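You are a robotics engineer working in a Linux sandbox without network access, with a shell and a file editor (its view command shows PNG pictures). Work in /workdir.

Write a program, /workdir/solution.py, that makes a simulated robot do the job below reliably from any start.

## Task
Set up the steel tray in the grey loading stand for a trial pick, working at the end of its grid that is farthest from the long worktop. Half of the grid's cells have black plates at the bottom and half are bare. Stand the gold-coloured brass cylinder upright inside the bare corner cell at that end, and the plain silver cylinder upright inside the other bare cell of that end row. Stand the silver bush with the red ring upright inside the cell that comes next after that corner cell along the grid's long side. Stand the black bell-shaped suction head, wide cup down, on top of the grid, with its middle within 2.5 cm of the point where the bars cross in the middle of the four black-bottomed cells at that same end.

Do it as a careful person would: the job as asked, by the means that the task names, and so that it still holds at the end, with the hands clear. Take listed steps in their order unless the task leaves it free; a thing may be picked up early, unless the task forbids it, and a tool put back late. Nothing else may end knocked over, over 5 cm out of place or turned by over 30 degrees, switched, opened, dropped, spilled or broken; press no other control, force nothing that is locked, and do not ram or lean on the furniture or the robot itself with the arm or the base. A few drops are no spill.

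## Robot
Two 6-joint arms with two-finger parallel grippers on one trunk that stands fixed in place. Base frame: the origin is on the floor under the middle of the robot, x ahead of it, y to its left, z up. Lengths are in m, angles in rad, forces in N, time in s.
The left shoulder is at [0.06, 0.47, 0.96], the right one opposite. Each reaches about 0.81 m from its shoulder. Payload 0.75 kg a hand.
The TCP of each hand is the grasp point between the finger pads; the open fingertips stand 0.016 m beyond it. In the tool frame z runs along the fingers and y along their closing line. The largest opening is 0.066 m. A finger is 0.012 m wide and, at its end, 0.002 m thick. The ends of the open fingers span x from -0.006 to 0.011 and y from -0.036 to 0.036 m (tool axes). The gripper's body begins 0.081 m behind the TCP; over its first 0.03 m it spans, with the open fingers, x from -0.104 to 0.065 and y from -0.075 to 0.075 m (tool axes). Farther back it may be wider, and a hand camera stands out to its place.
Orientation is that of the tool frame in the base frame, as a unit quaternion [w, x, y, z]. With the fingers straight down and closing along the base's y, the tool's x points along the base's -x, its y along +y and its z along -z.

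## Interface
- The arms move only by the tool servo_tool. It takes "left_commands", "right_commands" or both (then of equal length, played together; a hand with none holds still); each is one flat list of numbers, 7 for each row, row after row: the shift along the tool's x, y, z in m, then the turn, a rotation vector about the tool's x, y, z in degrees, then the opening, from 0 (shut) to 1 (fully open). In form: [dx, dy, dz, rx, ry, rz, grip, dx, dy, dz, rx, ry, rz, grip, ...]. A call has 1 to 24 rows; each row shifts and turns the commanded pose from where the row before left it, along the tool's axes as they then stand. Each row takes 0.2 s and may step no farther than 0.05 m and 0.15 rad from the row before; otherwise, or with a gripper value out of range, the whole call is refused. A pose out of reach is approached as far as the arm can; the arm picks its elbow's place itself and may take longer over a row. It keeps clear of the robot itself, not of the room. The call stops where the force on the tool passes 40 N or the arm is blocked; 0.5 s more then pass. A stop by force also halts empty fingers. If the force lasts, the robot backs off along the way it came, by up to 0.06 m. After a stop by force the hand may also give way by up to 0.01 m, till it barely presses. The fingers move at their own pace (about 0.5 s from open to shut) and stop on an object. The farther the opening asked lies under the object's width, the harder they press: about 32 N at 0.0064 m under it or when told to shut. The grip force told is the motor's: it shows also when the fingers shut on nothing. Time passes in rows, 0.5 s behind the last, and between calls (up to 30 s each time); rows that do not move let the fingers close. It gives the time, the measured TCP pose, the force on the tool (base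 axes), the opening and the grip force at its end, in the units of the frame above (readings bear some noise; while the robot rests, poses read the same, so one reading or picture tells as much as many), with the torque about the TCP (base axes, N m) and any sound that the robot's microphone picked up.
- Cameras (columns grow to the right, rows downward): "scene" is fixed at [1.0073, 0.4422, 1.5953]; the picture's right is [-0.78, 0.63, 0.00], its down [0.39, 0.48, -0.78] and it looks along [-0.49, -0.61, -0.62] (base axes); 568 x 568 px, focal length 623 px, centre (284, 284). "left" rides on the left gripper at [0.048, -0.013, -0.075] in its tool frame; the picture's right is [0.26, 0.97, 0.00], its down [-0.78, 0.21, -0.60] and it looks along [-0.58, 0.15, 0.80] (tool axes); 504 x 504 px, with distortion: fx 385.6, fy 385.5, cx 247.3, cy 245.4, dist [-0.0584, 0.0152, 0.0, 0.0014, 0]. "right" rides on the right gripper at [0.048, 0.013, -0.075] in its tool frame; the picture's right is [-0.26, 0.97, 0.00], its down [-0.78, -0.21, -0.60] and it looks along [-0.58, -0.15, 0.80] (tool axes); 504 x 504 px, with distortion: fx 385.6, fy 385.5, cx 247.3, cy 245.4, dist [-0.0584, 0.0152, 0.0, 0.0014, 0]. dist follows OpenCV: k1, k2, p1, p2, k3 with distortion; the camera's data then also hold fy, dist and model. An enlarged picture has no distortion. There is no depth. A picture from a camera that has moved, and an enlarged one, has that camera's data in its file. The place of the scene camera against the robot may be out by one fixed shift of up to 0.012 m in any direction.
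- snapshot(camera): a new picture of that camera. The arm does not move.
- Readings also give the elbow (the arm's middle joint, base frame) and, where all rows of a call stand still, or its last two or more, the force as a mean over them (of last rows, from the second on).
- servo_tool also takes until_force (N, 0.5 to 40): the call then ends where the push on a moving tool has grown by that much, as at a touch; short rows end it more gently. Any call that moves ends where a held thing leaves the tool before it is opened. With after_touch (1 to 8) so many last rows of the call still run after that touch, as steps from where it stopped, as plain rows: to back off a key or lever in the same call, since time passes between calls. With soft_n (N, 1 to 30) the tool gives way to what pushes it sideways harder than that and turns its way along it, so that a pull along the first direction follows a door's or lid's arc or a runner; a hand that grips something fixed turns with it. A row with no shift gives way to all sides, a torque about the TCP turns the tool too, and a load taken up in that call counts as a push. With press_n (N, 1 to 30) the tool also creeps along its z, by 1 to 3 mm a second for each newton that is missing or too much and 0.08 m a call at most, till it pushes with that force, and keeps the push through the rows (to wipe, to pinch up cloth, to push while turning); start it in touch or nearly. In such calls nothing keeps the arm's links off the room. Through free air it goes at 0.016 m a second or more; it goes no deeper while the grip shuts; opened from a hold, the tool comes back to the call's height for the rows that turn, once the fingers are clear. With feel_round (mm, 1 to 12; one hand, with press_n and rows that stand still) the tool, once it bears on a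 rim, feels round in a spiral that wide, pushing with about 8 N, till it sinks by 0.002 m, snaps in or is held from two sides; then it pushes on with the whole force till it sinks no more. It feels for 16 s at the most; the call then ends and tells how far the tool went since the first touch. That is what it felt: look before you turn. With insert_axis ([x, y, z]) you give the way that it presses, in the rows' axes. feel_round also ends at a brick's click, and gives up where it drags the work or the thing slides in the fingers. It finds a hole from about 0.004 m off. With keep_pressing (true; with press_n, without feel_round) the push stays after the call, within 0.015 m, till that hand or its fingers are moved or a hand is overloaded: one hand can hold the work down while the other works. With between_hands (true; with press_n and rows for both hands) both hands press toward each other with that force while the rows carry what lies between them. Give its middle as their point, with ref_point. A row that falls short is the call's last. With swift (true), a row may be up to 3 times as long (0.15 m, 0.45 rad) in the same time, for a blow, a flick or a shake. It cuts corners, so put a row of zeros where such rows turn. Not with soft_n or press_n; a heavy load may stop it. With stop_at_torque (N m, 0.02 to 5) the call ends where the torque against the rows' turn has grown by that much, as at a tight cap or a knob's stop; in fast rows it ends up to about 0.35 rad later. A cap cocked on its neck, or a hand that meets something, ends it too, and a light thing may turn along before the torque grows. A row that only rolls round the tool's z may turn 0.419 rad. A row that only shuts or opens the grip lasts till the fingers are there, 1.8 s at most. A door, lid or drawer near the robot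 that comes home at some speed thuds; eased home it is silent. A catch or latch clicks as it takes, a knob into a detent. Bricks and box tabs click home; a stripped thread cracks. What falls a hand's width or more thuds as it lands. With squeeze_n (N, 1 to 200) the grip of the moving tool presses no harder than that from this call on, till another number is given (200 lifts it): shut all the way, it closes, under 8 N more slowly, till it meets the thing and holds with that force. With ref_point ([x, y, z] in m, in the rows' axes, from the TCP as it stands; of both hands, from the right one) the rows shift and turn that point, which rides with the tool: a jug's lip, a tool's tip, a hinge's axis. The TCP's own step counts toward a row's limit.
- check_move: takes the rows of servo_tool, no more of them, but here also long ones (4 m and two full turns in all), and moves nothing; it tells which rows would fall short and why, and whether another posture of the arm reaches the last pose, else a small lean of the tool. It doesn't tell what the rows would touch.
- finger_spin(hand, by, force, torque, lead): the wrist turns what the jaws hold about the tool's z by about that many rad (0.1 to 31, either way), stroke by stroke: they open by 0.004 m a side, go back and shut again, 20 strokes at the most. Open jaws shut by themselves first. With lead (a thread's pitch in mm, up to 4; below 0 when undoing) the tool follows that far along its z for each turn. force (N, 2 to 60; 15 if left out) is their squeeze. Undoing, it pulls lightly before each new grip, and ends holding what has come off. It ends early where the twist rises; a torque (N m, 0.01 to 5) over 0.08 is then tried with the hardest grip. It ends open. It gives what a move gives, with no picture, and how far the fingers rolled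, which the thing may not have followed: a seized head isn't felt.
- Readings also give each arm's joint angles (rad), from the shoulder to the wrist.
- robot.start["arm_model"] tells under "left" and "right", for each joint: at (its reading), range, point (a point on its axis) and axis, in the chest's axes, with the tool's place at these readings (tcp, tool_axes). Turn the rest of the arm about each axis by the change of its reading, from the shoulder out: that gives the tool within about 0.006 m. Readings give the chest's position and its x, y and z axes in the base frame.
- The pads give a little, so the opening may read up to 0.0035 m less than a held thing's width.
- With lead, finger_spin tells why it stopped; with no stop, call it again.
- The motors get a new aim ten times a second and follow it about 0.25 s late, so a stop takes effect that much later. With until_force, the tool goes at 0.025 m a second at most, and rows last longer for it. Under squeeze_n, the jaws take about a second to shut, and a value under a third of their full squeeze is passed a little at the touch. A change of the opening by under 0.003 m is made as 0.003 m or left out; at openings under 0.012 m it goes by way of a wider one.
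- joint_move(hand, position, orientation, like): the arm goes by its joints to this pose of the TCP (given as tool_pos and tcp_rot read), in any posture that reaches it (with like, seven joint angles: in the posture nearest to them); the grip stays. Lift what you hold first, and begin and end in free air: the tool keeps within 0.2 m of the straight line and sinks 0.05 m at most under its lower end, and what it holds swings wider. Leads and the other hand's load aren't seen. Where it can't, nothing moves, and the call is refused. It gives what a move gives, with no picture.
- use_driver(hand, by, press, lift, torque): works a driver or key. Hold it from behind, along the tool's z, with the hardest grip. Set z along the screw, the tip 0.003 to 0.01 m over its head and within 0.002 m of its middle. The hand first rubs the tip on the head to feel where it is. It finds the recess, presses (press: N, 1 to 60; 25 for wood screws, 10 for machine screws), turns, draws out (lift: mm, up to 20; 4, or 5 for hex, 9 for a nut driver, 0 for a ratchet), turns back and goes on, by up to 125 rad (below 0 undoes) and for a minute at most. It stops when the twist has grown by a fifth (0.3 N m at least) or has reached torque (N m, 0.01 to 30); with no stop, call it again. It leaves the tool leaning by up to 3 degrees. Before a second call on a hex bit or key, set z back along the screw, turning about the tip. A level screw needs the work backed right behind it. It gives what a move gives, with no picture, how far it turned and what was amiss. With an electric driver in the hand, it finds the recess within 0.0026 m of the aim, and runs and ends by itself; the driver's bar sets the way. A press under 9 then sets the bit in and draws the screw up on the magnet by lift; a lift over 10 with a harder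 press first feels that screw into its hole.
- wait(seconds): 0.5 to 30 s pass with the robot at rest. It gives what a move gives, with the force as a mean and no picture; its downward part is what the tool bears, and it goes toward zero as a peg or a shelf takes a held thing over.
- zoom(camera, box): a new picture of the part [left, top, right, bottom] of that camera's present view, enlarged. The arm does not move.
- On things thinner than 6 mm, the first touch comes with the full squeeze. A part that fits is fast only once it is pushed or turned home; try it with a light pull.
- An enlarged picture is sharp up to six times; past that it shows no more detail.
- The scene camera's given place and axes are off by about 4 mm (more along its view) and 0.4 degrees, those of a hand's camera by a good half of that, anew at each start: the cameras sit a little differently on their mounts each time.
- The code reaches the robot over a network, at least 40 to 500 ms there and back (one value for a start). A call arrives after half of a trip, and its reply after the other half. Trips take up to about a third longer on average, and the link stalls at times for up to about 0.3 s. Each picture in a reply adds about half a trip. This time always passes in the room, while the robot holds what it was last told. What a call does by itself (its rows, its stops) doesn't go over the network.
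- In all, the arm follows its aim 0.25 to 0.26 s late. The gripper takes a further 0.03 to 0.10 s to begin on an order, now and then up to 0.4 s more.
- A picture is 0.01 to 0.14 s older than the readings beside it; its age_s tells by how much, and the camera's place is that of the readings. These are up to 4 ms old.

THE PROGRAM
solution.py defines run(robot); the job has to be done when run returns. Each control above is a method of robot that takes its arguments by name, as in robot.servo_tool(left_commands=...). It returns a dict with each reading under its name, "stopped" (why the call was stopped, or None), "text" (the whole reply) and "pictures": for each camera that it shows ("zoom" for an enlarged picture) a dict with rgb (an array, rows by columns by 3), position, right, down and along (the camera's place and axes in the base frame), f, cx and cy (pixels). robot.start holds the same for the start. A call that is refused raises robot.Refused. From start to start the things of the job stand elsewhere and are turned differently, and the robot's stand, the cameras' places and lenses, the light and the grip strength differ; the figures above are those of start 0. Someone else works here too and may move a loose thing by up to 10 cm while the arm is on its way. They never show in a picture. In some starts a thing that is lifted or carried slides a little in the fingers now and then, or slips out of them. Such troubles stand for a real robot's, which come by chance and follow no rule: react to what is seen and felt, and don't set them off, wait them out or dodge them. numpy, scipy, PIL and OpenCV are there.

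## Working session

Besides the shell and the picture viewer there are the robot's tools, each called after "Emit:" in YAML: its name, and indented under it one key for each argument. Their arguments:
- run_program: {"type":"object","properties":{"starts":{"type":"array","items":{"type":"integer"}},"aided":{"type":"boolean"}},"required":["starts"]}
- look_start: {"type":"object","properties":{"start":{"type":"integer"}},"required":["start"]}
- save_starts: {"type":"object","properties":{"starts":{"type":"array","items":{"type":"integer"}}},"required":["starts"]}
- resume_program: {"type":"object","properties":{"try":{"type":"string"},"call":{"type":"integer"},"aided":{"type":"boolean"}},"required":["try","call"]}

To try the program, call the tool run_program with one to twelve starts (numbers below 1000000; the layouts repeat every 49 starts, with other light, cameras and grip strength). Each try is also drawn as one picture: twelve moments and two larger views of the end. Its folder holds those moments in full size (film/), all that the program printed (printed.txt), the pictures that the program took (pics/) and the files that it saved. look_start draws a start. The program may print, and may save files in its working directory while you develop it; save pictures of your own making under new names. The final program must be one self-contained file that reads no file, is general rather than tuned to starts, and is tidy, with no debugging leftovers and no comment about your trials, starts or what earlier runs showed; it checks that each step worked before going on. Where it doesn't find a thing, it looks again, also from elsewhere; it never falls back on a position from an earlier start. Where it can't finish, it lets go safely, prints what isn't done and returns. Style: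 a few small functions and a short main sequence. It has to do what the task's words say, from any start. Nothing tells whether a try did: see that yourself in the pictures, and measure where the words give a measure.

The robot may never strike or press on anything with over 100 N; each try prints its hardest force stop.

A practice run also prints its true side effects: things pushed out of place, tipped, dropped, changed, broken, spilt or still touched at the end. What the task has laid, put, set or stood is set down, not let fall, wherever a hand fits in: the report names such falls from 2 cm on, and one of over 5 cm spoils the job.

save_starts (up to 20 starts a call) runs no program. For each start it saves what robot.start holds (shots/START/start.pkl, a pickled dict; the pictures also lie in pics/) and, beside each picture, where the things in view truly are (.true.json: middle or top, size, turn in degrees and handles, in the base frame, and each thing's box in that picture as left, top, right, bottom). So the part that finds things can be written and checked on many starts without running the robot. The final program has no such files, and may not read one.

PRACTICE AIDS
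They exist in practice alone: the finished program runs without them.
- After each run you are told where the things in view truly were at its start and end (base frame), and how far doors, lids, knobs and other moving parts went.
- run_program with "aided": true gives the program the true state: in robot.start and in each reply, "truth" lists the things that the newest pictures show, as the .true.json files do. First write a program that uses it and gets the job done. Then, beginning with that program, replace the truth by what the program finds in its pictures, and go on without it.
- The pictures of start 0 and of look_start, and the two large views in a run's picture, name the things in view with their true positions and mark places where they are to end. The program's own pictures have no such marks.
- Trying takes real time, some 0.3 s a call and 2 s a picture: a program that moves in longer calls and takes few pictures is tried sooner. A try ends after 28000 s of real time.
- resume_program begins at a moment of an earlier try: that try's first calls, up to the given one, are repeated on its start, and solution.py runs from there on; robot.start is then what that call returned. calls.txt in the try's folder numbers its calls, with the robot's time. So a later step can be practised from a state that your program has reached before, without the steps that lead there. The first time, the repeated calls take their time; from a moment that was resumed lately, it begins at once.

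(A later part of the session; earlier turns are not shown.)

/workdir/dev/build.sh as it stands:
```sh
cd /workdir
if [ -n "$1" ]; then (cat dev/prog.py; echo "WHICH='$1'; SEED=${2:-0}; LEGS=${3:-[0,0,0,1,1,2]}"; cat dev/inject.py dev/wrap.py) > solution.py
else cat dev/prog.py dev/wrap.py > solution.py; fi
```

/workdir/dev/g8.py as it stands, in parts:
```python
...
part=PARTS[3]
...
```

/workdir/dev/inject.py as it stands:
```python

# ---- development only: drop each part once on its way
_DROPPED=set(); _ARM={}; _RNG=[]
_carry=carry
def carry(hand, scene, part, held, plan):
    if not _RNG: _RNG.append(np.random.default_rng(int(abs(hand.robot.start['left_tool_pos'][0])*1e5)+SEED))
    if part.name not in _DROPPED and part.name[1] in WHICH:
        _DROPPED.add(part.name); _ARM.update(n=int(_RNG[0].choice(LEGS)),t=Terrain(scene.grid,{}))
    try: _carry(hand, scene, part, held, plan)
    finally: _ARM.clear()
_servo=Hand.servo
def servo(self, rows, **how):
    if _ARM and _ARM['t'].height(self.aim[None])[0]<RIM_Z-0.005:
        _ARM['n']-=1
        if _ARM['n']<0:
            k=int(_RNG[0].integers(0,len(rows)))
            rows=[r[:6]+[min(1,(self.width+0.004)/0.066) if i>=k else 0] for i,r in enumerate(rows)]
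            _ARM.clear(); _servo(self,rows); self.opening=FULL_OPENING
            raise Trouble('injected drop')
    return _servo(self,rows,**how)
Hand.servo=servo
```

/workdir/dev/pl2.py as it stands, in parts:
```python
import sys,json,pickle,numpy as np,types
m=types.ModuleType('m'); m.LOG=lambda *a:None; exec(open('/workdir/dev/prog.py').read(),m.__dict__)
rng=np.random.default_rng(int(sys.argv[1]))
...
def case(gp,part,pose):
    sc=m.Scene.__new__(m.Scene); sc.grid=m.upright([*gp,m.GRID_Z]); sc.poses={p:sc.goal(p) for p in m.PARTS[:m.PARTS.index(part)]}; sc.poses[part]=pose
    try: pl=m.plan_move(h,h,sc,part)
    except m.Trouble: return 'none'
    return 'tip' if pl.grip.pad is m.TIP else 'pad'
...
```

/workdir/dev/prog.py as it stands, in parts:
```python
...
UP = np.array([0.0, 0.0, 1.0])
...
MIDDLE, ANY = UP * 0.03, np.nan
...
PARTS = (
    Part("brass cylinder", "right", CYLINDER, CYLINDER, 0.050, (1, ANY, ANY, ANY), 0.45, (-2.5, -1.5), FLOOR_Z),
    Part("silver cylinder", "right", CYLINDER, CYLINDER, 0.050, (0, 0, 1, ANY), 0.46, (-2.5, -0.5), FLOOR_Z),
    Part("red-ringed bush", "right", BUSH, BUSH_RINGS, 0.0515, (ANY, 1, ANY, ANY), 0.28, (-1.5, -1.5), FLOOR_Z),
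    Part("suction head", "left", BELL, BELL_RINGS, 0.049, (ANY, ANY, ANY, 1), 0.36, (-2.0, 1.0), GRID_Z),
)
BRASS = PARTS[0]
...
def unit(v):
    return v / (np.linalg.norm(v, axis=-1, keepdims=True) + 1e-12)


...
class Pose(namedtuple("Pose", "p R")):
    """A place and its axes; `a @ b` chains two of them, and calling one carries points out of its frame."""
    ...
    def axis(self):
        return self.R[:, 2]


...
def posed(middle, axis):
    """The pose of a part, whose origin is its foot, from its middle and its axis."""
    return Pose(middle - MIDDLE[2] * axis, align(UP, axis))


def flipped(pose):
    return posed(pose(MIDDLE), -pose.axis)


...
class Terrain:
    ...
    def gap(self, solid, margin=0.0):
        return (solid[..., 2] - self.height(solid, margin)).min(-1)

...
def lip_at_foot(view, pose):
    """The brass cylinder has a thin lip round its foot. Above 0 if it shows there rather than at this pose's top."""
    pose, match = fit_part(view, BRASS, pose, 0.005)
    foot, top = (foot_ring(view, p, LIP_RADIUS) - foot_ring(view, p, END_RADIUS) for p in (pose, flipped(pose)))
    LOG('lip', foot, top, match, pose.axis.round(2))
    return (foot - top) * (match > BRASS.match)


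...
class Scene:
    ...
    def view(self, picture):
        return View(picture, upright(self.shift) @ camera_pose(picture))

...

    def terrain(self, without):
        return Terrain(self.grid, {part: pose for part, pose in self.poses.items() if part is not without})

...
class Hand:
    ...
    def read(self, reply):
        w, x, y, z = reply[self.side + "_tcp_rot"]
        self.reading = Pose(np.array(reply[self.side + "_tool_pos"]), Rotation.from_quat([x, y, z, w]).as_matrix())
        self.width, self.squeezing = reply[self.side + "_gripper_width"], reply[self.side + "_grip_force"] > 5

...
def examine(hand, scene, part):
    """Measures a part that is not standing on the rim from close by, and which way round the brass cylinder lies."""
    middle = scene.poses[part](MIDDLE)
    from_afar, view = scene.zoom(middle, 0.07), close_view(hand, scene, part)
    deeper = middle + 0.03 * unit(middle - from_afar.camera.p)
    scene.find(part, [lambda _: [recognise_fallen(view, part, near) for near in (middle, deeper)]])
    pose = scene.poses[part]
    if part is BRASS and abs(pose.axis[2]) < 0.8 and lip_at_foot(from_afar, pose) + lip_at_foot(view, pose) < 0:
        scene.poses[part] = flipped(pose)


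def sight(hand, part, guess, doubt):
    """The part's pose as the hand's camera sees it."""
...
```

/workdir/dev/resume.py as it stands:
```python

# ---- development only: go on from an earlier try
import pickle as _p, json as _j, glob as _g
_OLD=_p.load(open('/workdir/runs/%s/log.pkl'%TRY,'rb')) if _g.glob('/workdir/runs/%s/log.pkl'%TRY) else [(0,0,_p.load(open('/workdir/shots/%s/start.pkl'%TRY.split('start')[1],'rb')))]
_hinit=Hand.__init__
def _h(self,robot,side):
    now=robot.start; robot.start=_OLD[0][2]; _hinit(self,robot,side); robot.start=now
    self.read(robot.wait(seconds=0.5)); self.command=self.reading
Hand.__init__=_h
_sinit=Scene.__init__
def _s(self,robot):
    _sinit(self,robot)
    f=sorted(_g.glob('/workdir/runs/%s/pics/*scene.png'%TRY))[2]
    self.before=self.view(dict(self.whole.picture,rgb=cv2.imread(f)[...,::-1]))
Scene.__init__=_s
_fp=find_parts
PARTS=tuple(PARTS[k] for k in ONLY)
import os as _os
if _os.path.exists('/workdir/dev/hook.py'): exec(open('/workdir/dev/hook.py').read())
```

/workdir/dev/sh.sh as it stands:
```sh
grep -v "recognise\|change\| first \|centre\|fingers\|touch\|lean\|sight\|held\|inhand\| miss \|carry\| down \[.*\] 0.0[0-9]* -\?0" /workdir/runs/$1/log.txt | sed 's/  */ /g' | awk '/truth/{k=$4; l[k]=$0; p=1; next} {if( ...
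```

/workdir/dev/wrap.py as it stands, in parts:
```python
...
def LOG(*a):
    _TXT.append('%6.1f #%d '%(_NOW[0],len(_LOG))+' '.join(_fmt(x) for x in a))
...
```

Emit:
run_program:
  starts: [10,20,33,41]
  aided: true

```text
start 10: the program ran to its end; ended at 702 s after 375 calls; force stops 1, the hardest at 40 N; side effects: none; picture: runs/067_start10/film.png
truly, at the start (base frame, m): red-ringed short bush middle [0.482, -0.276, 0.889], turned -43.0 degrees; second outer open grid cell top [0.599, -0.098, 0.795], turned 90.0 degrees; aluminium blank middle [0.658, -0.293, 0.89], turned -1.0 degrees; brass blank middle [0.304, -0.28, 0.89], turned -105.0 degrees; first outer open grid cell top [0.532, -0.098, 0.795], turned 90.0 degrees; suction head middle [0.468, 0.256, 0.89], turned 160.0 degrees; steel cell grid middle [0.698, -0.001, 0.817], turned 90.0 degrees; vent button middle [0.468, 0.256, 0.922], slid to -0.0 (shut 0.0, open 0.003); black nest plate middle [0.599, 0.064, 0.8], turned 90.0 degrees
truly, at the end (base frame, m): red-ringed short bush middle [0.602, -0.095, 0.824], turned -59.0 degrees; second outer open grid cell top [0.599, -0.098, 0.795], turned 90.0 degrees; aluminium blank middle [0.536, -0.03, 0.825], turned 23.0 degrees; brass blank middle [0.533, -0.097, 0.825], turned -104.0 degrees; first outer open grid cell top [0.532, -0.098, 0.795], turned 90.0 degrees; suction head middle [0.569, 0.062, 0.87], turned 151.0 degrees; steel cell grid middle [0.698, 0.0, 0.817], turned 90.0 degrees
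truly, parts that move: vent button slides from 0 (shut) to 3 (open) mm: -0 at the start, -0 to -0 on the way, -0 at the end; sliding carrier plate slides from 0 (shut) to 240 (open) mm: 0 at the start, 0 to 0.1 on the way, 0.1 at the end; gauge carriage slides from 0 (shut) to 85 (open) mm: 0 at the start, 0 to 0 on the way, 0 at the end

start 20: the program ran to its end; ended at 583 s after 361 calls; force stops 0; side effects: none; picture: runs/067_start20/film.png
truly, at the start (base frame, m): red-ringed short bush middle [0.5, -0.285, 0.889], turned 5.0 degrees; second outer open grid cell top [0.599, -0.098, 0.795], turned 90.0 degrees; aluminium blank middle [0.617, -0.263, 0.89], turned 77.0 degrees; brass blank middle [0.369, -0.285, 0.89], turned -143.0 degrees; first outer open grid cell top [0.532, -0.098, 0.795], turned 90.0 degrees; suction head middle [0.482, 0.253, 0.89], turned 164.0 degrees; steel cell grid middle [0.698, -0.001, 0.817], turned 90.0 degrees; vent button middle [0.482, 0.253, 0.922], slid to -0.0 (shut 0.0, open 0.003); black nest plate middle [0.599, 0.064, 0.8], turned 90.0 degrees
truly, at the end (base frame, m): red-ringed short bush middle [0.597, -0.096, 0.824], turned 19.0 degrees; second outer open grid cell top [0.599, -0.098, 0.795], turned 90.0 degrees; aluminium blank middle [0.529, -0.03, 0.825], turned 167.0 degrees; first inner open grid cell top [0.532, -0.033, 0.795], turned 90.0 degrees; brass blank middle [0.527, -0.095, 0.825], turned -66.0 degrees; first outer open grid cell top [0.532, -0.098, 0.795], turned 90.0 degrees; suction head middle [0.568, 0.062, 0.87], turned 153.0 degrees; steel cell grid middle [0.697, -0.001, 0.817], turned 90.0 degrees
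truly, parts that move: vent button slides from 0 (shut) to 3 (open) mm: -0 at the start, -0 to -0 on the way, -0 at the end; sliding carrier plate slides from 0 (shut) to 240 (open) mm: 0 at the start, 0 to 0.1 on the way, 0.1 at the end

start 33: the program ran to its end; ended at 988 s after 507 calls; force stops 0; side effects: blank tipped; blank was dropped, not set down; picture: runs/067_start33/film.png
truly, at the start (base frame, m): red-ringed short bush middle [0.377, -0.229, 0.889], turned 134.0 degrees; second outer open grid cell top [0.599, -0.048, 0.795], turned 90.0 degrees; aluminium blank middle [0.53, -0.204, 0.89], turned -135.0 degrees; first inner open grid cell top [0.532, 0.017, 0.795], turned 90.0 degrees; brass blank middle [0.303, -0.132, 0.89], turned -5.0 degrees; first outer open grid cell top [0.532, -0.048, 0.795], turned 90.0 degrees; suction head middle [0.571, 0.314, 0.89], turned -127.0 degrees; steel cell grid middle [0.698, 0.048, 0.817], turned 90.0 degrees; vent button middle [0.571, 0.314, 0.922], slid to -0.0 (shut 0.0, open 0.003); black nest plate middle [0.599, 0.113, 0.8], turned 90.0 degrees
truly, at the end (base frame, m): red-ringed short bush middle [0.602, -0.046, 0.824], turned 132.0 degrees; second outer open grid cell top [0.599, -0.048, 0.795], turned 90.0 degrees; aluminium blank middle [0.529, -0.139, 0.846], turned -92.0 degrees; first inner open grid cell top [0.532, 0.017, 0.795], turned 90.0 degrees; brass blank middle [0.534, -0.049, 0.825], turned -19.0 degrees; first outer open grid cell top [0.532, -0.048, 0.795], turned 90.0 degrees; suction head middle [0.571, 0.114, 0.87], turned -148.0 degrees; steel cell grid middle [0.697, 0.048, 0.817], turned 90.0 degrees
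truly, parts that move: vent button slides from 0 (shut) to 3 (open) mm: -0 at the start, -0 to -0 on the way, -0 at the end; sliding carrier plate slides from 0 (shut) to 240 (open) mm: 0 at the start, 0 to 0 on the way, 0 at the end
Not done: the silver cylinder is not in its place

start 41: the program ran to its end; ended at 1057 s after 587 calls; force stops 0; side effects: none; picture: runs/067_start41/film.png
truly, at the start (base frame, m): red-ringed short bush middle [0.551, -0.296, 0.889], turned 4.0 degrees; second outer open grid cell top [0.599, -0.098, 0.795], turned 90.0 degrees; aluminium blank middle [0.691, -0.297, 0.89], turned -148.0 degrees; first inner open grid cell top [0.532, -0.033, 0.795], turned 90.0 degrees; brass blank middle [0.359, -0.284, 0.89], turned 75.0 degrees; first outer open grid cell top [0.532, -0.098, 0.795], turned 90.0 degrees; suction head middle [0.437, 0.252, 0.89], turned 47.0 degrees; steel cell grid middle [0.698, -0.001, 0.817], turned 90.0 degrees; vent button middle [0.437, 0.252, 0.922], slid to -0.0 (shut 0.0, open 0.003); black nest plate middle [0.599, 0.064, 0.8], turned 90.0 degrees
truly, at the end (base frame, m): red-ringed short bush middle [0.601, -0.096, 0.824], turned 27.0 degrees; second outer open grid cell top [0.599, -0.098, 0.795], turned 90.0 degrees; aluminium blank middle [0.533, -0.031, 0.825], turned 16.0 degrees; first inner open grid cell top [0.532, -0.033, 0.795], turned 90.0 degrees; brass blank middle [0.532, -0.098, 0.825], turned -139.0 degrees; first outer open grid cell top [0.532, -0.098, 0.795], turned 90.0 degrees; suction head middle [0.57, 0.062, 0.87], turned 43.0 degrees; steel cell grid middle [0.698, -0.001, 0.817], turned 90.0 degrees
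truly, parts that move: vent button slides from 0 (shut) to 3 (open) mm: -0 at the start, -0 to 0.2 on the way, -0 at the end; sliding carrier plate slides from 0 (shut) to 240 (open) mm: 0 at the start, 0 to 0.1 on the way, 0.1 at the end
```

```bash
cd /workdir && for s in 33 10 20 41; do echo "== $s"; grep "STOP\|plan\|TROUBLE\|truth" runs/067_start$s/log.txt | grep -v "held?" | sed 's/  */ /g; s/ pick \[.*\] to / to /; s/stopped in row [0-9]* (.* hand)://' | awk '/truth/{l=$0; next} {if(l&&/TROUBLE/){print l}; l=""; print}' | sed 's/^ *[0-9.]* //' | cut -c1-80 | uniq -f1 -c | sed 's/^ *//' | head -42; done
```

```text
== 33
1 #15 plan 0.6998 0.05 26 to [ 0.533 -0.053 0.795] [ 0. -0. 1.] [ 0.34 0.28 -0.9 ]
1 #36 truth brass bla [0.344, 0.001, 0.89] 0
1 #37 TROUBLE injected drop
1 #49 plan 0.6269 0.05 26 to [ 0.533 -0.053 0.795] [ 0. -0. 1.] [ 0.34 0.28 -0.9 ]
1 #96 plan 1.102 0.05 40 to [0.533 0.012 0.795] [-0. -0. 1.] [ 0.41 0.49 -0.77]
1 #117 truth aluminium [0.529, -0.139, 0.846] 90
1 #118 TROUBLE injected drop
10 #142 TROUBLE the fingers cannot get at it
1 #386 plan 1.437 0.0515 40 to [ 0.6 -0.053 0.795] [-0. -0. 1.] [ 0.49 0.41 -0.77]
1 #406 truth red-ringe [0.575, -0.196, 0.889] 0
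1 #407 TROUBLE injected drop
1 #419 plan 1.085 0.0515 42 to [ 0.6 -0.053 0.795] [ 0. -0. 1.] [ 0.58 0.33 -0.74]
1 #468 plan 0.5479 0.049 22 to [0.566 0.11 0.84 ] [ 0. -0. 1.] [ 0.29 -0.24 -0.93]
== 10
1 #14 plan 0.7776 0.05 22 to [ 0.529 -0.104 0.795] [ 0. -0. 1.] [ 0.29 0.24 -0.93]
1 #37 truth brass bla [0.413, -0.065, 0.859] 0
1 #38 TROUBLE injected drop
1 #60 plan 0.4078 0.05 22 to [ 0.529 -0.104 0.795] [ 0. -0. 1.] [ 0.29 0.24 -0.93]
1 #102 plan 0.8496 0.05 28 to [ 0.529 -0.039 0.795] [0. 0. 1.] [ 0.36 0.3 -0.88]
1 #117 truth aluminium [0.567, -0.235, 0.89] 0
1 #118 TROUBLE injected drop
1 #130 plan 0.6939 0.05 28 to [ 0.529 -0.039 0.795] [0. 0. 1.] [ 0.36 0.3 -0.88]
1 #175 plan 0.7917 0.0515 30 to [ 0.596 -0.104 0.795] [0. 0. 1.] [ 0.43 0.25 -0.87
1 #191 truth red-ringe [0.594, -0.178, 0.846] 90
1 #192 TROUBLE injected drop
1 #215 plan 5.796 TIP 0.008 110 to [ 0.516 -0.304 0.877] [-0.34 0.94 0. ] [-0.12 0
1 #229 STOP  the force on the tool passed its limit at 40 N (the readings are from
1 #230 TROUBLE  the force on the tool passed its limit at 40 N (the readings are f
1 #259 plan 8.976 TIP 0.0565 58 to [ 0.556 -0.276 0.86 ] [-0. -0. 1.] [ 0.8 -0.29 
1 #299 plan 1.106 0.0515 40 to [ 0.596 -0.104 0.795] [-0. -0. 1.] [ 0.56 0.32 -0.7
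1 #339 plan 0.8167 0.049 32 to [0.562 0.06 0.84 ] [0. 0. 1.] [ 0.41 -0.34 -0.85]
== 20
1 #16 plan 0.5792 0.05 22 to [ 0.537 -0.088 0.795] [ 0. -0. 1.] [ 0.29 0.24 -0.93]
1 #39 truth brass bla [0.443, -0.055, 0.849] 90
1 #40 TROUBLE injected drop
1 #63 plan 4.886 TIP 0.05 92 to [ 0.292 -0.034 0.877] [ 0.87 -0.5 0. ] [ 0.03 -0.0
1 #112 plan 3.137 TIP 0.05 40 to [ 0.537 -0.088 0.795] [-0. -0. 1.] [ 0.41 0.49 -0
1 #157 plan 0.6755 0.05 26 to [ 0.537 -0.022 0.795] [ 0. -0. 1.] [ 0.34 0.28 -0.9 
1 #176 truth aluminium [0.599, -0.296, 0.877] 90
1 #177 TROUBLE injected drop
1 #200 plan 3.46 TIP 0.05 44 to [ 0.537 -0.022 0.795] [-0. -0. 1.] [ 0.45 0.53 -0.
1 #250 plan 0.7782 0.0515 28 to [ 0.603 -0.088 0.795] [0. 0. 1.] [ 0.41 0.23 -0.88
1 #268 truth red-ringe [0.579, -0.238, 0.889] 0
1 #269 TROUBLE injected drop
1 #281 plan 0.634 0.0515 30 to [ 0.603 -0.088 0.795] [ 0. -0. 1.] [ 0.38 0.32 -0.8
1 #322 plan 0.8132 0.049 32 to [0.57 0.076 0.84 ] [0. 0. 1.] [ 0.41 -0.34 -0.85]
== 41
1 #15 plan 0.6437 0.05 22 to [ 0.526 -0.093 0.795] [ 0. -0. 1.] [ 0.29 0.24 -0.93]
1 #17 truth brass bla [0.419, -0.28, 0.89] 0
1 #20 TROUBLE it is not where it was expected
1 #32 plan 0.5359 0.05 22 to [ 0.526 -0.093 0.795] [ 0. -0. 1.] [ 0.29 0.24 -0.93]
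1 #52 truth brass bla [0.586, -0.163, 0.853] 105
1 #53 TROUBLE injected drop
1 #74 plan 4.293 TIP 0.008 262 to [ 0.468 -0.291 0.877] [-0.5 0.87 0. ] [-0.07 0.1
1 #93 truth brass bla [0.589, -0.16, 0.86] 125
1 #95 TROUBLE it slides in the fingers
1 #117 plan 4.199 TIP 0.008 270 to [ 0.468 -0.291 0.877] [-0.5 0.87 0. ] [-0. 0. -
1 #169 plan 3.134 TIP 0.05 46 to [ 0.526 -0.093 0.795] [ 0. -0. 1.] [ 0.46 0.55 -0
1 #216 plan 1.198 0.05 36 to [ 0.526 -0.028 0.795] [ 0. -0. 1.] [ 0.45 0.38 -0.81]
1 #235 truth aluminium [0.631, -0.173, 0.852] 78
1 #236 TROUBLE injected drop
1 #259 plan 5.496 TIP 0.054 94 to [ 0.438 -0.239 0.877] [ 0.5 -0.87 0. ] [ 0.03 -0
1 #275 truth aluminium [0.657, -0.175, 0.852] 79
1 #276 TROUBLE it slides in the fingers
1 #276 STOP  the held thing left the tool; the commanded pose is now the measured 
1 #304 plan 6.421 TIP 0.054 106 to [ 0.438 -0.239 0.877] [ 0.5 -0.87 0. ] [ 0.14 -
1 #361 plan 3.519 TIP 0.05 48 to [ 0.526 -0.028 0.795] [ 0. -0. 1.] [ 0.64 0.37 -0
1 #374 truth aluminium [0.463, -0.271, 0.893] 90
1 #376 TROUBLE it slides in the fingers
1 #398 plan 3.795 TIP 0.05 44 to [ 0.526 -0.028 0.795] [ 0. -0. 1.] [ 0.53 0.45 -0
1 #448 plan 0.8148 0.0515 32 to [ 0.593 -0.093 0.795] [0. 0. 1.] [ 0.41 0.34 -0.85
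1 #464 truth red-ringe [0.579, -0.244, 0.889] 0
1 #465 TROUBLE injected drop
1 #478 plan 0.711 0.0515 32 to [ 0.593 -0.093 0.795] [0. 0. 1.] [ 0.41 0.34 -0.85]
1 #522 plan 0.843 0.049 32 to [0.559 0.07 0.84 ] [0. 0. 1.] [ 0.41 -0.34 -0.85]
1 #534 STOP  the held thing left the tool; the commanded pose is now the measured 
1 #535 TROUBLE  the held thing left the tool; the commanded pose is now the measur
1 #551 plan 0.8431 0.049 32 to [0.559 0.07 0.84 ] [0. 0. 1.] [ 0.41 -0.34 -0.85]
```

```bash
cd /workdir && awk '{c=substr($2,2)+0} c>=136 && c<=142' runs/067_start33/log.txt | sed 's/  */ /g' | cut -c1-120 | head -20; ls runs/067_start33/pics | grep png | awk -F_ '$1>=135 && $1<=143' ; ls runs/067_start33/pics | grep png | sed -n 40,75p | tr '\n' ' '; cat dev/mont.py
```

```text
 215.0 #138 fingers [ 0.1 0. -0.1] 0.5972
 215.0 #138 first 0.6199 630
 215.0 #138 grid [ 2.1 -1.2 -0.3] [-0.6 -2. -3.6] 0.6202 630
 222.0 #142 first 0.6507 449
 222.0 #142 grid [ 2.1 3.2 -3.1] [ 0.3 -0.1 0.6] 0.6478 449
 222.0 #142 recognise silver cylinder [ 0.536 -0.141 0.84 ] [-1. 0.03 -0.01] 0.7796 1
 222.0 #142 recognise silver cylinder [ 0.537 -0.141 0.84 ] [ 1. -0.03 0.01] 0.7733 1
 222.0 #142 recognise silver cylinder [ 0.53 -0.143 0.845] [ 0.1 -0.54 0.83] 0.4701 1
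 222.0 #142 recognise silver cylinder [ 0.541 -0.15 0.856] [-0.7 -0.25 0.66] 0.4544 1
 222.0 #142 recognise silver cylinder [ 0.536 -0.141 0.84 ] [-1. 0.03 -0.01] 0.7746 1
 222.0 #142 recognise silver cylinder [ 0.537 -0.141 0.84 ] [ 1. -0.03 0.01] 0.7745 1
 222.0 #142 recognise silver cylinder [ 0.532 -0.142 0.843] [ 0.13 -0.54 0.83] 0.4715 1
 222.0 #142 recognise silver cylinder [ 0.543 -0.149 0.853] [-0.71 -0.25 0.66] 0.6343 1
 222.0 #142 recognise silver cylinder [ 0.536 -0.141 0.84 ] [-1. 0.03 -0.01] 0.776 1
 222.0 #142 recognise silver cylinder [ 0.537 -0.141 0.84 ] [ 1. -0.03 0.01] 0.774 1
 222.0 #142 recognise silver cylinder [ 0.538 -0.138 0.836] [ 0.25 -0.53 0.81] 0.4502 1
 222.0 #142 recognise silver cylinder [ 0.508 -0.123 0.821] [-0.44 -0.43 0.79] 0.3777 1
 222.0 #142 recognise silver cylinder [ 0.536 -0.141 0.84 ] [-1. 0.03 -0.01] 0.7747 1
 222.0 #142 recognise silver cylinder [ 0.537 -0.141 0.84 ] [ 1. -0.03 0.01] 0.7737 1
 222.0 #142 recognise silver cylinder [ 0.538 -0.138 0.836] [ 0.26 -0.53 0.81] 0.4566 1
143_scene.png
110_zoom.png 111_zoom.png 112_zoom.png 116_right.png 118_right.png 122_right.png 123_scene.png 124_zoom.png 125_zoom.png 126_zoom.png 127_zoom.png 128_zoom.png 129_zoom.png 133_right.png 143_scene.png 144_zoom.png 145_zoom.png 146_zoom.png 147_zoom.png 148_zoom.png 149_zoom.png 150_zoom.png 151_zoom.png 153_zoom.png 154_zoom.png 156_zoom.png 157_zoom.png 161_right.png 162_zoom.png 165_right.png 170_scene.png 171_zoom.png 172_zoom.png 173_zoom.png 174_zoom.png 177_right.png import sys
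from PIL import Image, ImageDraw
run=sys.argv[1]; names=sys.argv[2:]
S=380; n=len(names); cols=4; rows=(n+cols-1)//cols
o=Image.new('RGB',(S*cols,S*rows))
for i,nm in enumerate(names):
    m=Image.open(f'/workdir/runs/{run}/pics/{nm}.png').convert('RGB').resize((S,S))
    ImageDraw.Draw(m).text((4,4),nm,fill=(255,0,255))
    o.paste(m,(S*(i%cols),S*(i//cols)))
o.save('/workdir/view/a.png')
```

```bash
cd /workdir && python dev/mont.py 067_start33 161_right 162_zoom 165_right 146_zoom
```

```text
(no output)
```

View /workdir/view/a.png

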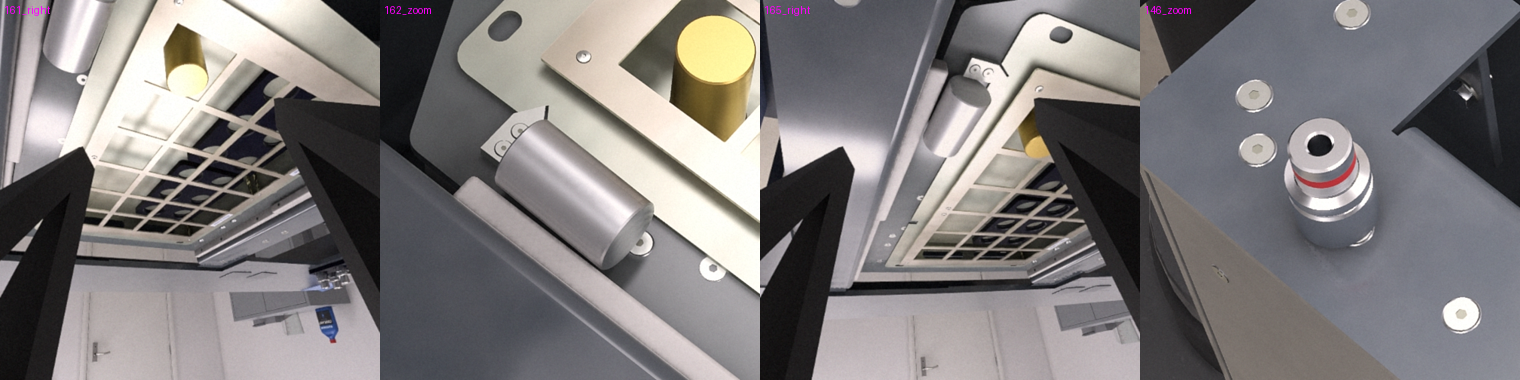

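```bash
cd /workdir && cat > dev/pl3.py <<'E'
import sys; sys.argv=['',"1",'0']
exec(open('/workdir/dev/pl2.py').read())
m.LOG=lambda *a: print('    ',[np.round(x,3) if not isinstance(x,str) else x for x in a][1:8])
for p in ([.537,-.141,.840],[.533,-.141,.8435],[.529,-.139,.846],[.529,-.141,.8475],[.529,-.142,.8475]):
    for sg in (1,-1): print(p,sg,case((.698,.048),m.PARTS[1],m.posed(np.array(p),sg*m.unit(np.array([1,-.03,.01])))),flush=True)
E
python dev/pl3.py
```

```text
Counter()
[0.537, -0.141, 0.84] 1 none
[0.537, -0.141, 0.84] -1 none
     [np.float64(6.155), 'TIP', np.float64(0.008), np.float64(110.0), 'pick', array([ 0.34, -0.31, -0.89]), array([-0.94, -0.08, -0.33])]
[0.533, -0.141, 0.8435] 1 tip
     [np.float64(9.597), 'TIP', np.float64(0.055), np.float64(-68.0), 'pick', array([ 0.37, -0.35, -0.86]), array([-0.93, -0.11, -0.36])]
[0.533, -0.141, 0.8435] -1 tip
     [np.float64(8.176), '', np.float64(0.054), np.float64(142.0), 'pick', array([ 0.79, -0.22, -0.58]), array([-0.62, -0.23, -0.75])]
[0.529, -0.139, 0.846] 1 pad
     [np.float64(6.493), 'TIP', np.float64(0.05), np.float64(-48.0), 'pick', array([ 0.67, -0.17, -0.72]), array([-0.74, -0.11, -0.66])]
[0.529, -0.139, 0.846] -1 tip
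     [np.float64(6.47), '', np.float64(0.008), np.float64(126.0), 'pick', array([ 0.59, -0.27, -0.76]), array([-0.81, -0.16, -0.57])]
[0.529, -0.141, 0.8475] 1 pad
     [np.float64(7.289), '', np.float64(0.055), np.float64(-42.0), 'pick', array([ 0.74, -0.27, -0.61]), array([-0.67, -0.26, -0.7 ])]
[0.529, -0.141, 0.8475] -1 pad
     [np.float64(6.47), '', np.float64(0.008), np.float64(126.0), 'pick', array([ 0.59, -0.27, -0.76]), array([-0.81, -0.16, -0.57])]
[0.529, -0.142, 0.8475] 1 pad
     [np.float64(7.29), '', np.float64(0.055), np.float64(-42.0), 'pick', array([ 0.74, -0.27, -0.61]), array([-0.67, -0.26, -0.7 ])]
[0.529, -0.142, 0.8475] -1 pad
```

```bash
cd /workdir && python - <<'E'
s=open('dev/prog.py').read()
def rep(a,b,n=1):
    global s
    assert s.count(a)==n,(a,s.count(a))
    s=s.replace(a,b)
rep("""    def terrain(self, without):
""","""    def resting(self, part, eye):
        \"\"\"The part's pose; but if it lies and seems a little sunk into the stand, it is that much nearer to the eye.\"\"\"
        pose = self.poses[part]
        sunk = -self.stand.gap(pose(np.outer(np.linspace(0, 0.03, 7), UP)) - UP * part.profile[0][0])
        ray = eye - pose(MIDDLE)
        return Pose(pose.p + sunk * ray / ray[2], pose.R) if abs(pose.axis[2]) < 0.3 and 0 < sunk < 0.011 else pose

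    def terrain(self, without):
""")
rep("""    pose = scene.poses[part]
    if part is BRASS and abs(pose.axis[2]) < 0.8 and lip_at_foot(from_afar, pose) + lip_at_foot(view, pose) < 0:
        scene.poses[part] = flipped(pose)
""","""    pose = scene.poses[part]
    if part is BRASS and abs(pose.axis[2]) < 0.8 and lip_at_foot(from_afar, pose) + lip_at_foot(view, pose) < 0:
        scene.poses[part] = flipped(pose)
    scene.poses[part] = scene.resting(part, view.camera.p)
    LOG('resting', scene.poses[part](MIDDLE) - pose(MIDDLE))
""")
open('dev/prog.py','w').write(s)
E
(cat dev/prog.py; echo "TRY='067_start33'; ONLY=[1]"; cat dev/resume.py dev/wrap.py) > solution.py; python -m py_compile solution.py && sed -n 116,124p runs/067_start33/calls.txt
```

```text
116 164.4 s servo_tool
117 165.8 s servo_tool
118 166.7 s servo_tool
119 168.3 s servo_tool
120 169.4 s servo_tool
121 172.3 s servo_tool
122 172.4 s snapshot
123 172.9 s zoom
124 173.9 s zoom
```

Emit:
resume_program:
  try: "067_start33"
  call: 121
  aided: true

```text
start 33: the program ran to its end; ended at 415 s after 108 calls; force stops 0; side effects: none; picture: runs/068_start33/film.png
truly, at the start (base frame, m): red-ringed short bush middle [0.377, -0.229, 0.889], turned 134.0 degrees; second outer open grid cell top [0.599, -0.048, 0.795], turned 90.0 degrees; aluminium blank middle [0.53, -0.204, 0.89], turned -135.0 degrees; first inner open grid cell top [0.532, 0.017, 0.795], turned 90.0 degrees; brass blank middle [0.303, -0.132, 0.89], turned -5.0 degrees; first outer open grid cell top [0.532, -0.048, 0.795], turned 90.0 degrees; suction head middle [0.571, 0.314, 0.89], turned -127.0 degrees; steel cell grid middle [0.698, 0.048, 0.817], turned 90.0 degrees; vent button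 middle [0.571, 0.314, 0.922], slid to -0.0 (shut 0.0, open 0.003); black nest plate middle [0.599, 0.113, 0.8], turned 90.0 degrees
truly, at the end (base frame, m): red-ringed short bush middle [0.341, -0.251, 0.889], turned 155.0 degrees; second outer open grid cell top [0.599, -0.048, 0.795], turned 90.0 degrees; aluminium blank middle [0.535, 0.017, 0.825], turned -69.0 degrees; first inner open grid cell top [0.532, 0.017, 0.795], turned 90.0 degrees; brass blank middle [0.534, -0.049, 0.825], turned -19.0 degrees; first outer open grid cell top [0.532, -0.048, 0.795], turned 90.0 degrees; suction head middle [0.571, 0.314, 0.89], turned -127.0 degrees; steel cell grid middle [0.698, 0.049, 0.817], turned 90.0 degrees; vent button middle [0.571, 0.314, 0.922], slid to -0.0 (shut 0.0, open 0.003)
truly, parts that move: vent button slides from 0 (shut) to 3 (open) mm: -0 at the start, -0 to -0 on the way, -0 at the end; sliding carrier plate slides from 0 (shut) to 240 (open) mm: 0 at the start, 0 to 0 on the way, 0 at the end
```

```bash
cd /workdir && grep -v "recognise\|change \| first \|centre\|fingers\|touch\|inhand\| down \| sight " runs/068_start33/log.txt | sed 's/  */ /g' | cut -c1-150 | head -50; grep "truth red" runs/067_start33/log.txt | head -4
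```

```text
 176.3 #7 scene grid [0.699 0.046 0.841] 0.6422
 263.8 #24 grid [ 0.7 -1.2 2.4] [-1.1 -2. -3.4] 0.5441 673
 272.4 #28 grid [-1.6 4.4 -3.3] [ 0.9 -0.1 0.7] 0.6426 445
 272.4 #28 resting [-5.1 -2.8 5.6]
 272.4 #28 plan 6.413 TIP 0.05 -44 pick [ 0.72 -0.3 -0.63] [-0.69 -0.26 -0.67] to [ 0.408 -0.223 0.86 ] [ 0. -0. 1.] [ 0.24 -0.65 -0.72]
 314.3 #38 miss [ 0. 0.5 -3.2]
 315.9 #38 truth aluminium [0.529, -0.141, 0.847] 89
 315.9 #40 held [-1.7 -0.4 2.4] 0.0343
 319.2 #41 truth aluminium [0.525, -0.143, 0.854] 90
 320.1 #42 truth aluminium [0.523, -0.144, 0.862] 90
 323.1 #44 truth aluminium [0.526, -0.14, 0.907] 90
 324.2 #45 truth aluminium [0.527, -0.139, 0.923] 90
 326.5 #46 truth aluminium [0.551, -0.184, 0.932] 65
 326.5 #47 carry [-1.5 1.3 17. ] [ 0.536 -0.194 0.932] -0.008465
 327.8 #47 truth aluminium [0.566, -0.215, 0.921] 65
 327.8 #48 carry [ 1.9 2.3 11.8] [ 0.546 -0.225 0.926] -0.007842
 329.2 #48 truth aluminium [0.512, -0.223, 0.91] 64
 329.2 #49 carry [ 1.9 -3.5 0.6] [ 0.493 -0.228 0.926] -0.0173
 330.7 #49 truth aluminium [0.464, -0.218, 0.947] 65
 330.7 #50 carry [2.5 3. 5.3] [ 0.445 -0.231 0.958] -0.01199
 334.6 #50 truth red-ringe [0.375, -0.23, 0.889] 1
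 334.6 #50 truth aluminium [0.403, -0.223, 0.946] 0
 334.6 #51 carry [-2.5 0.2 17.1] [ 0.405 -0.213 0.958] 0.001632
 334.6 #52 lean [-0.8 -0.7 0. ]
 336.9 #52 truth red-ringe [0.373, -0.231, 0.889] 0
 336.9 #52 truth aluminium [0.403, -0.224, 0.941] 1
 337.9 #53 truth aluminium [0.404, -0.223, 0.928] 1
 339.0 #54 truth red-ringe [0.375, -0.231, 0.89] 4
 339.0 #54 truth aluminium [0.407, -0.223, 0.925] 0
 340.3 #55 truth red-ringe [0.377, -0.232, 0.891] 8
 340.3 #55 truth aluminium [0.411, -0.224, 0.924] 4
 341.8 #56 truth red-ringe [0.355, -0.243, 0.889] 0
 341.8 #56 truth aluminium [0.399, -0.221, 0.891] 5
 342.6 #57 truth aluminium [0.399, -0.219, 0.89] 1
 353.6 #66 plan 1.213 0.05 40 pick [ 0.49 0.41 -0.77] [-0.59 -0.49 -0.64] to [0.533 0.014 0.795] [-0. -0. 1.] [ 0.41 0.49 -0.77]
 368.2 #74 miss [-1.6 -1.6 -1.3]
 369.8 #74 truth aluminium [0.399, -0.221, 0.89] 0
 369.8 #76 held [ 3.1 -1.1 -1. ] 0.034
 373.0 #77 truth aluminium [0.394, -0.223, 0.904] 2
 375.4 #79 truth aluminium [0.397, -0.221, 0.914] 2
 377.0 #80 truth red-ringe [0.341, -0.251, 0.889] 0
 377.0 #80 truth aluminium [0.35, -0.221, 0.926] 2
 377.0 #81 carry [ 4.4 1.3 10.5] [ 0.348 -0.22 0.938] -0.004051
 378.3 #81 truth aluminium [0.318, -0.199, 0.925] 3
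 378.3 #82 carry [ 0.9 -1. 9.4] [ 0.32 -0.195 0.938] -0.004244
 379.7 #82 truth aluminium [0.313, -0.152, 0.918] 2
 379.7 #83 carry [-3.4 -3.5 1.8] [ 0.32 -0.146 0.938] -0.002471
 381.2 #83 truth aluminium [0.317, -0.094, 0.917] 2
 381.2 #84 carry [0.2 0.8 1.3] [ 0.319 -0.092 0.938] -0.001198
 382.8 #84 truth aluminium [0.318, -0.042, 0.914] 2
 829.2 #399    truth red-ringe [0.378, -0.231, 0.906] 2
 831.6 #401    truth red-ringe [0.379, -0.23, 0.912] 2
 833.2 #402    truth red-ringe [0.428, -0.226, 0.92] 1
 834.7 #403    truth red-ringe [0.485, -0.224, 0.915] 1
```

```bash
cd /workdir && cp dev/prog.py dev/prog_v11b.py && sh dev/build.sh ie 11 "[0,0,0,1]" && python -m py_compile solution.py && cat > dev/short.sh <<'E'
for d in /workdir/runs/$1_*; do echo "== $(basename $d) [$(cat $d/printed.txt)]"; grep "STOP\|plan\|TROUBLE\|truth" $d/log.txt | grep -v "held?" | sed 's/  */ /g; s/ pick \[.*\] to / to /; s/stopped in row [0-9]* (.* hand)://' | awk '/truth/{l=$0; next} {if(l&&/TROUBLE/){print l}; l=""; print}' | sed 's/^ *[0-9.]* //; s/ \[ *-\?0\. .*//' | grep -v "STOP\|injected\|plan [01]\.[0-9]* " | cut -c1-64 | uniq -f1 -c | sed 's/^ *1 //; s/^ *//' | head -24; done
E
```

```text
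(no output)
```

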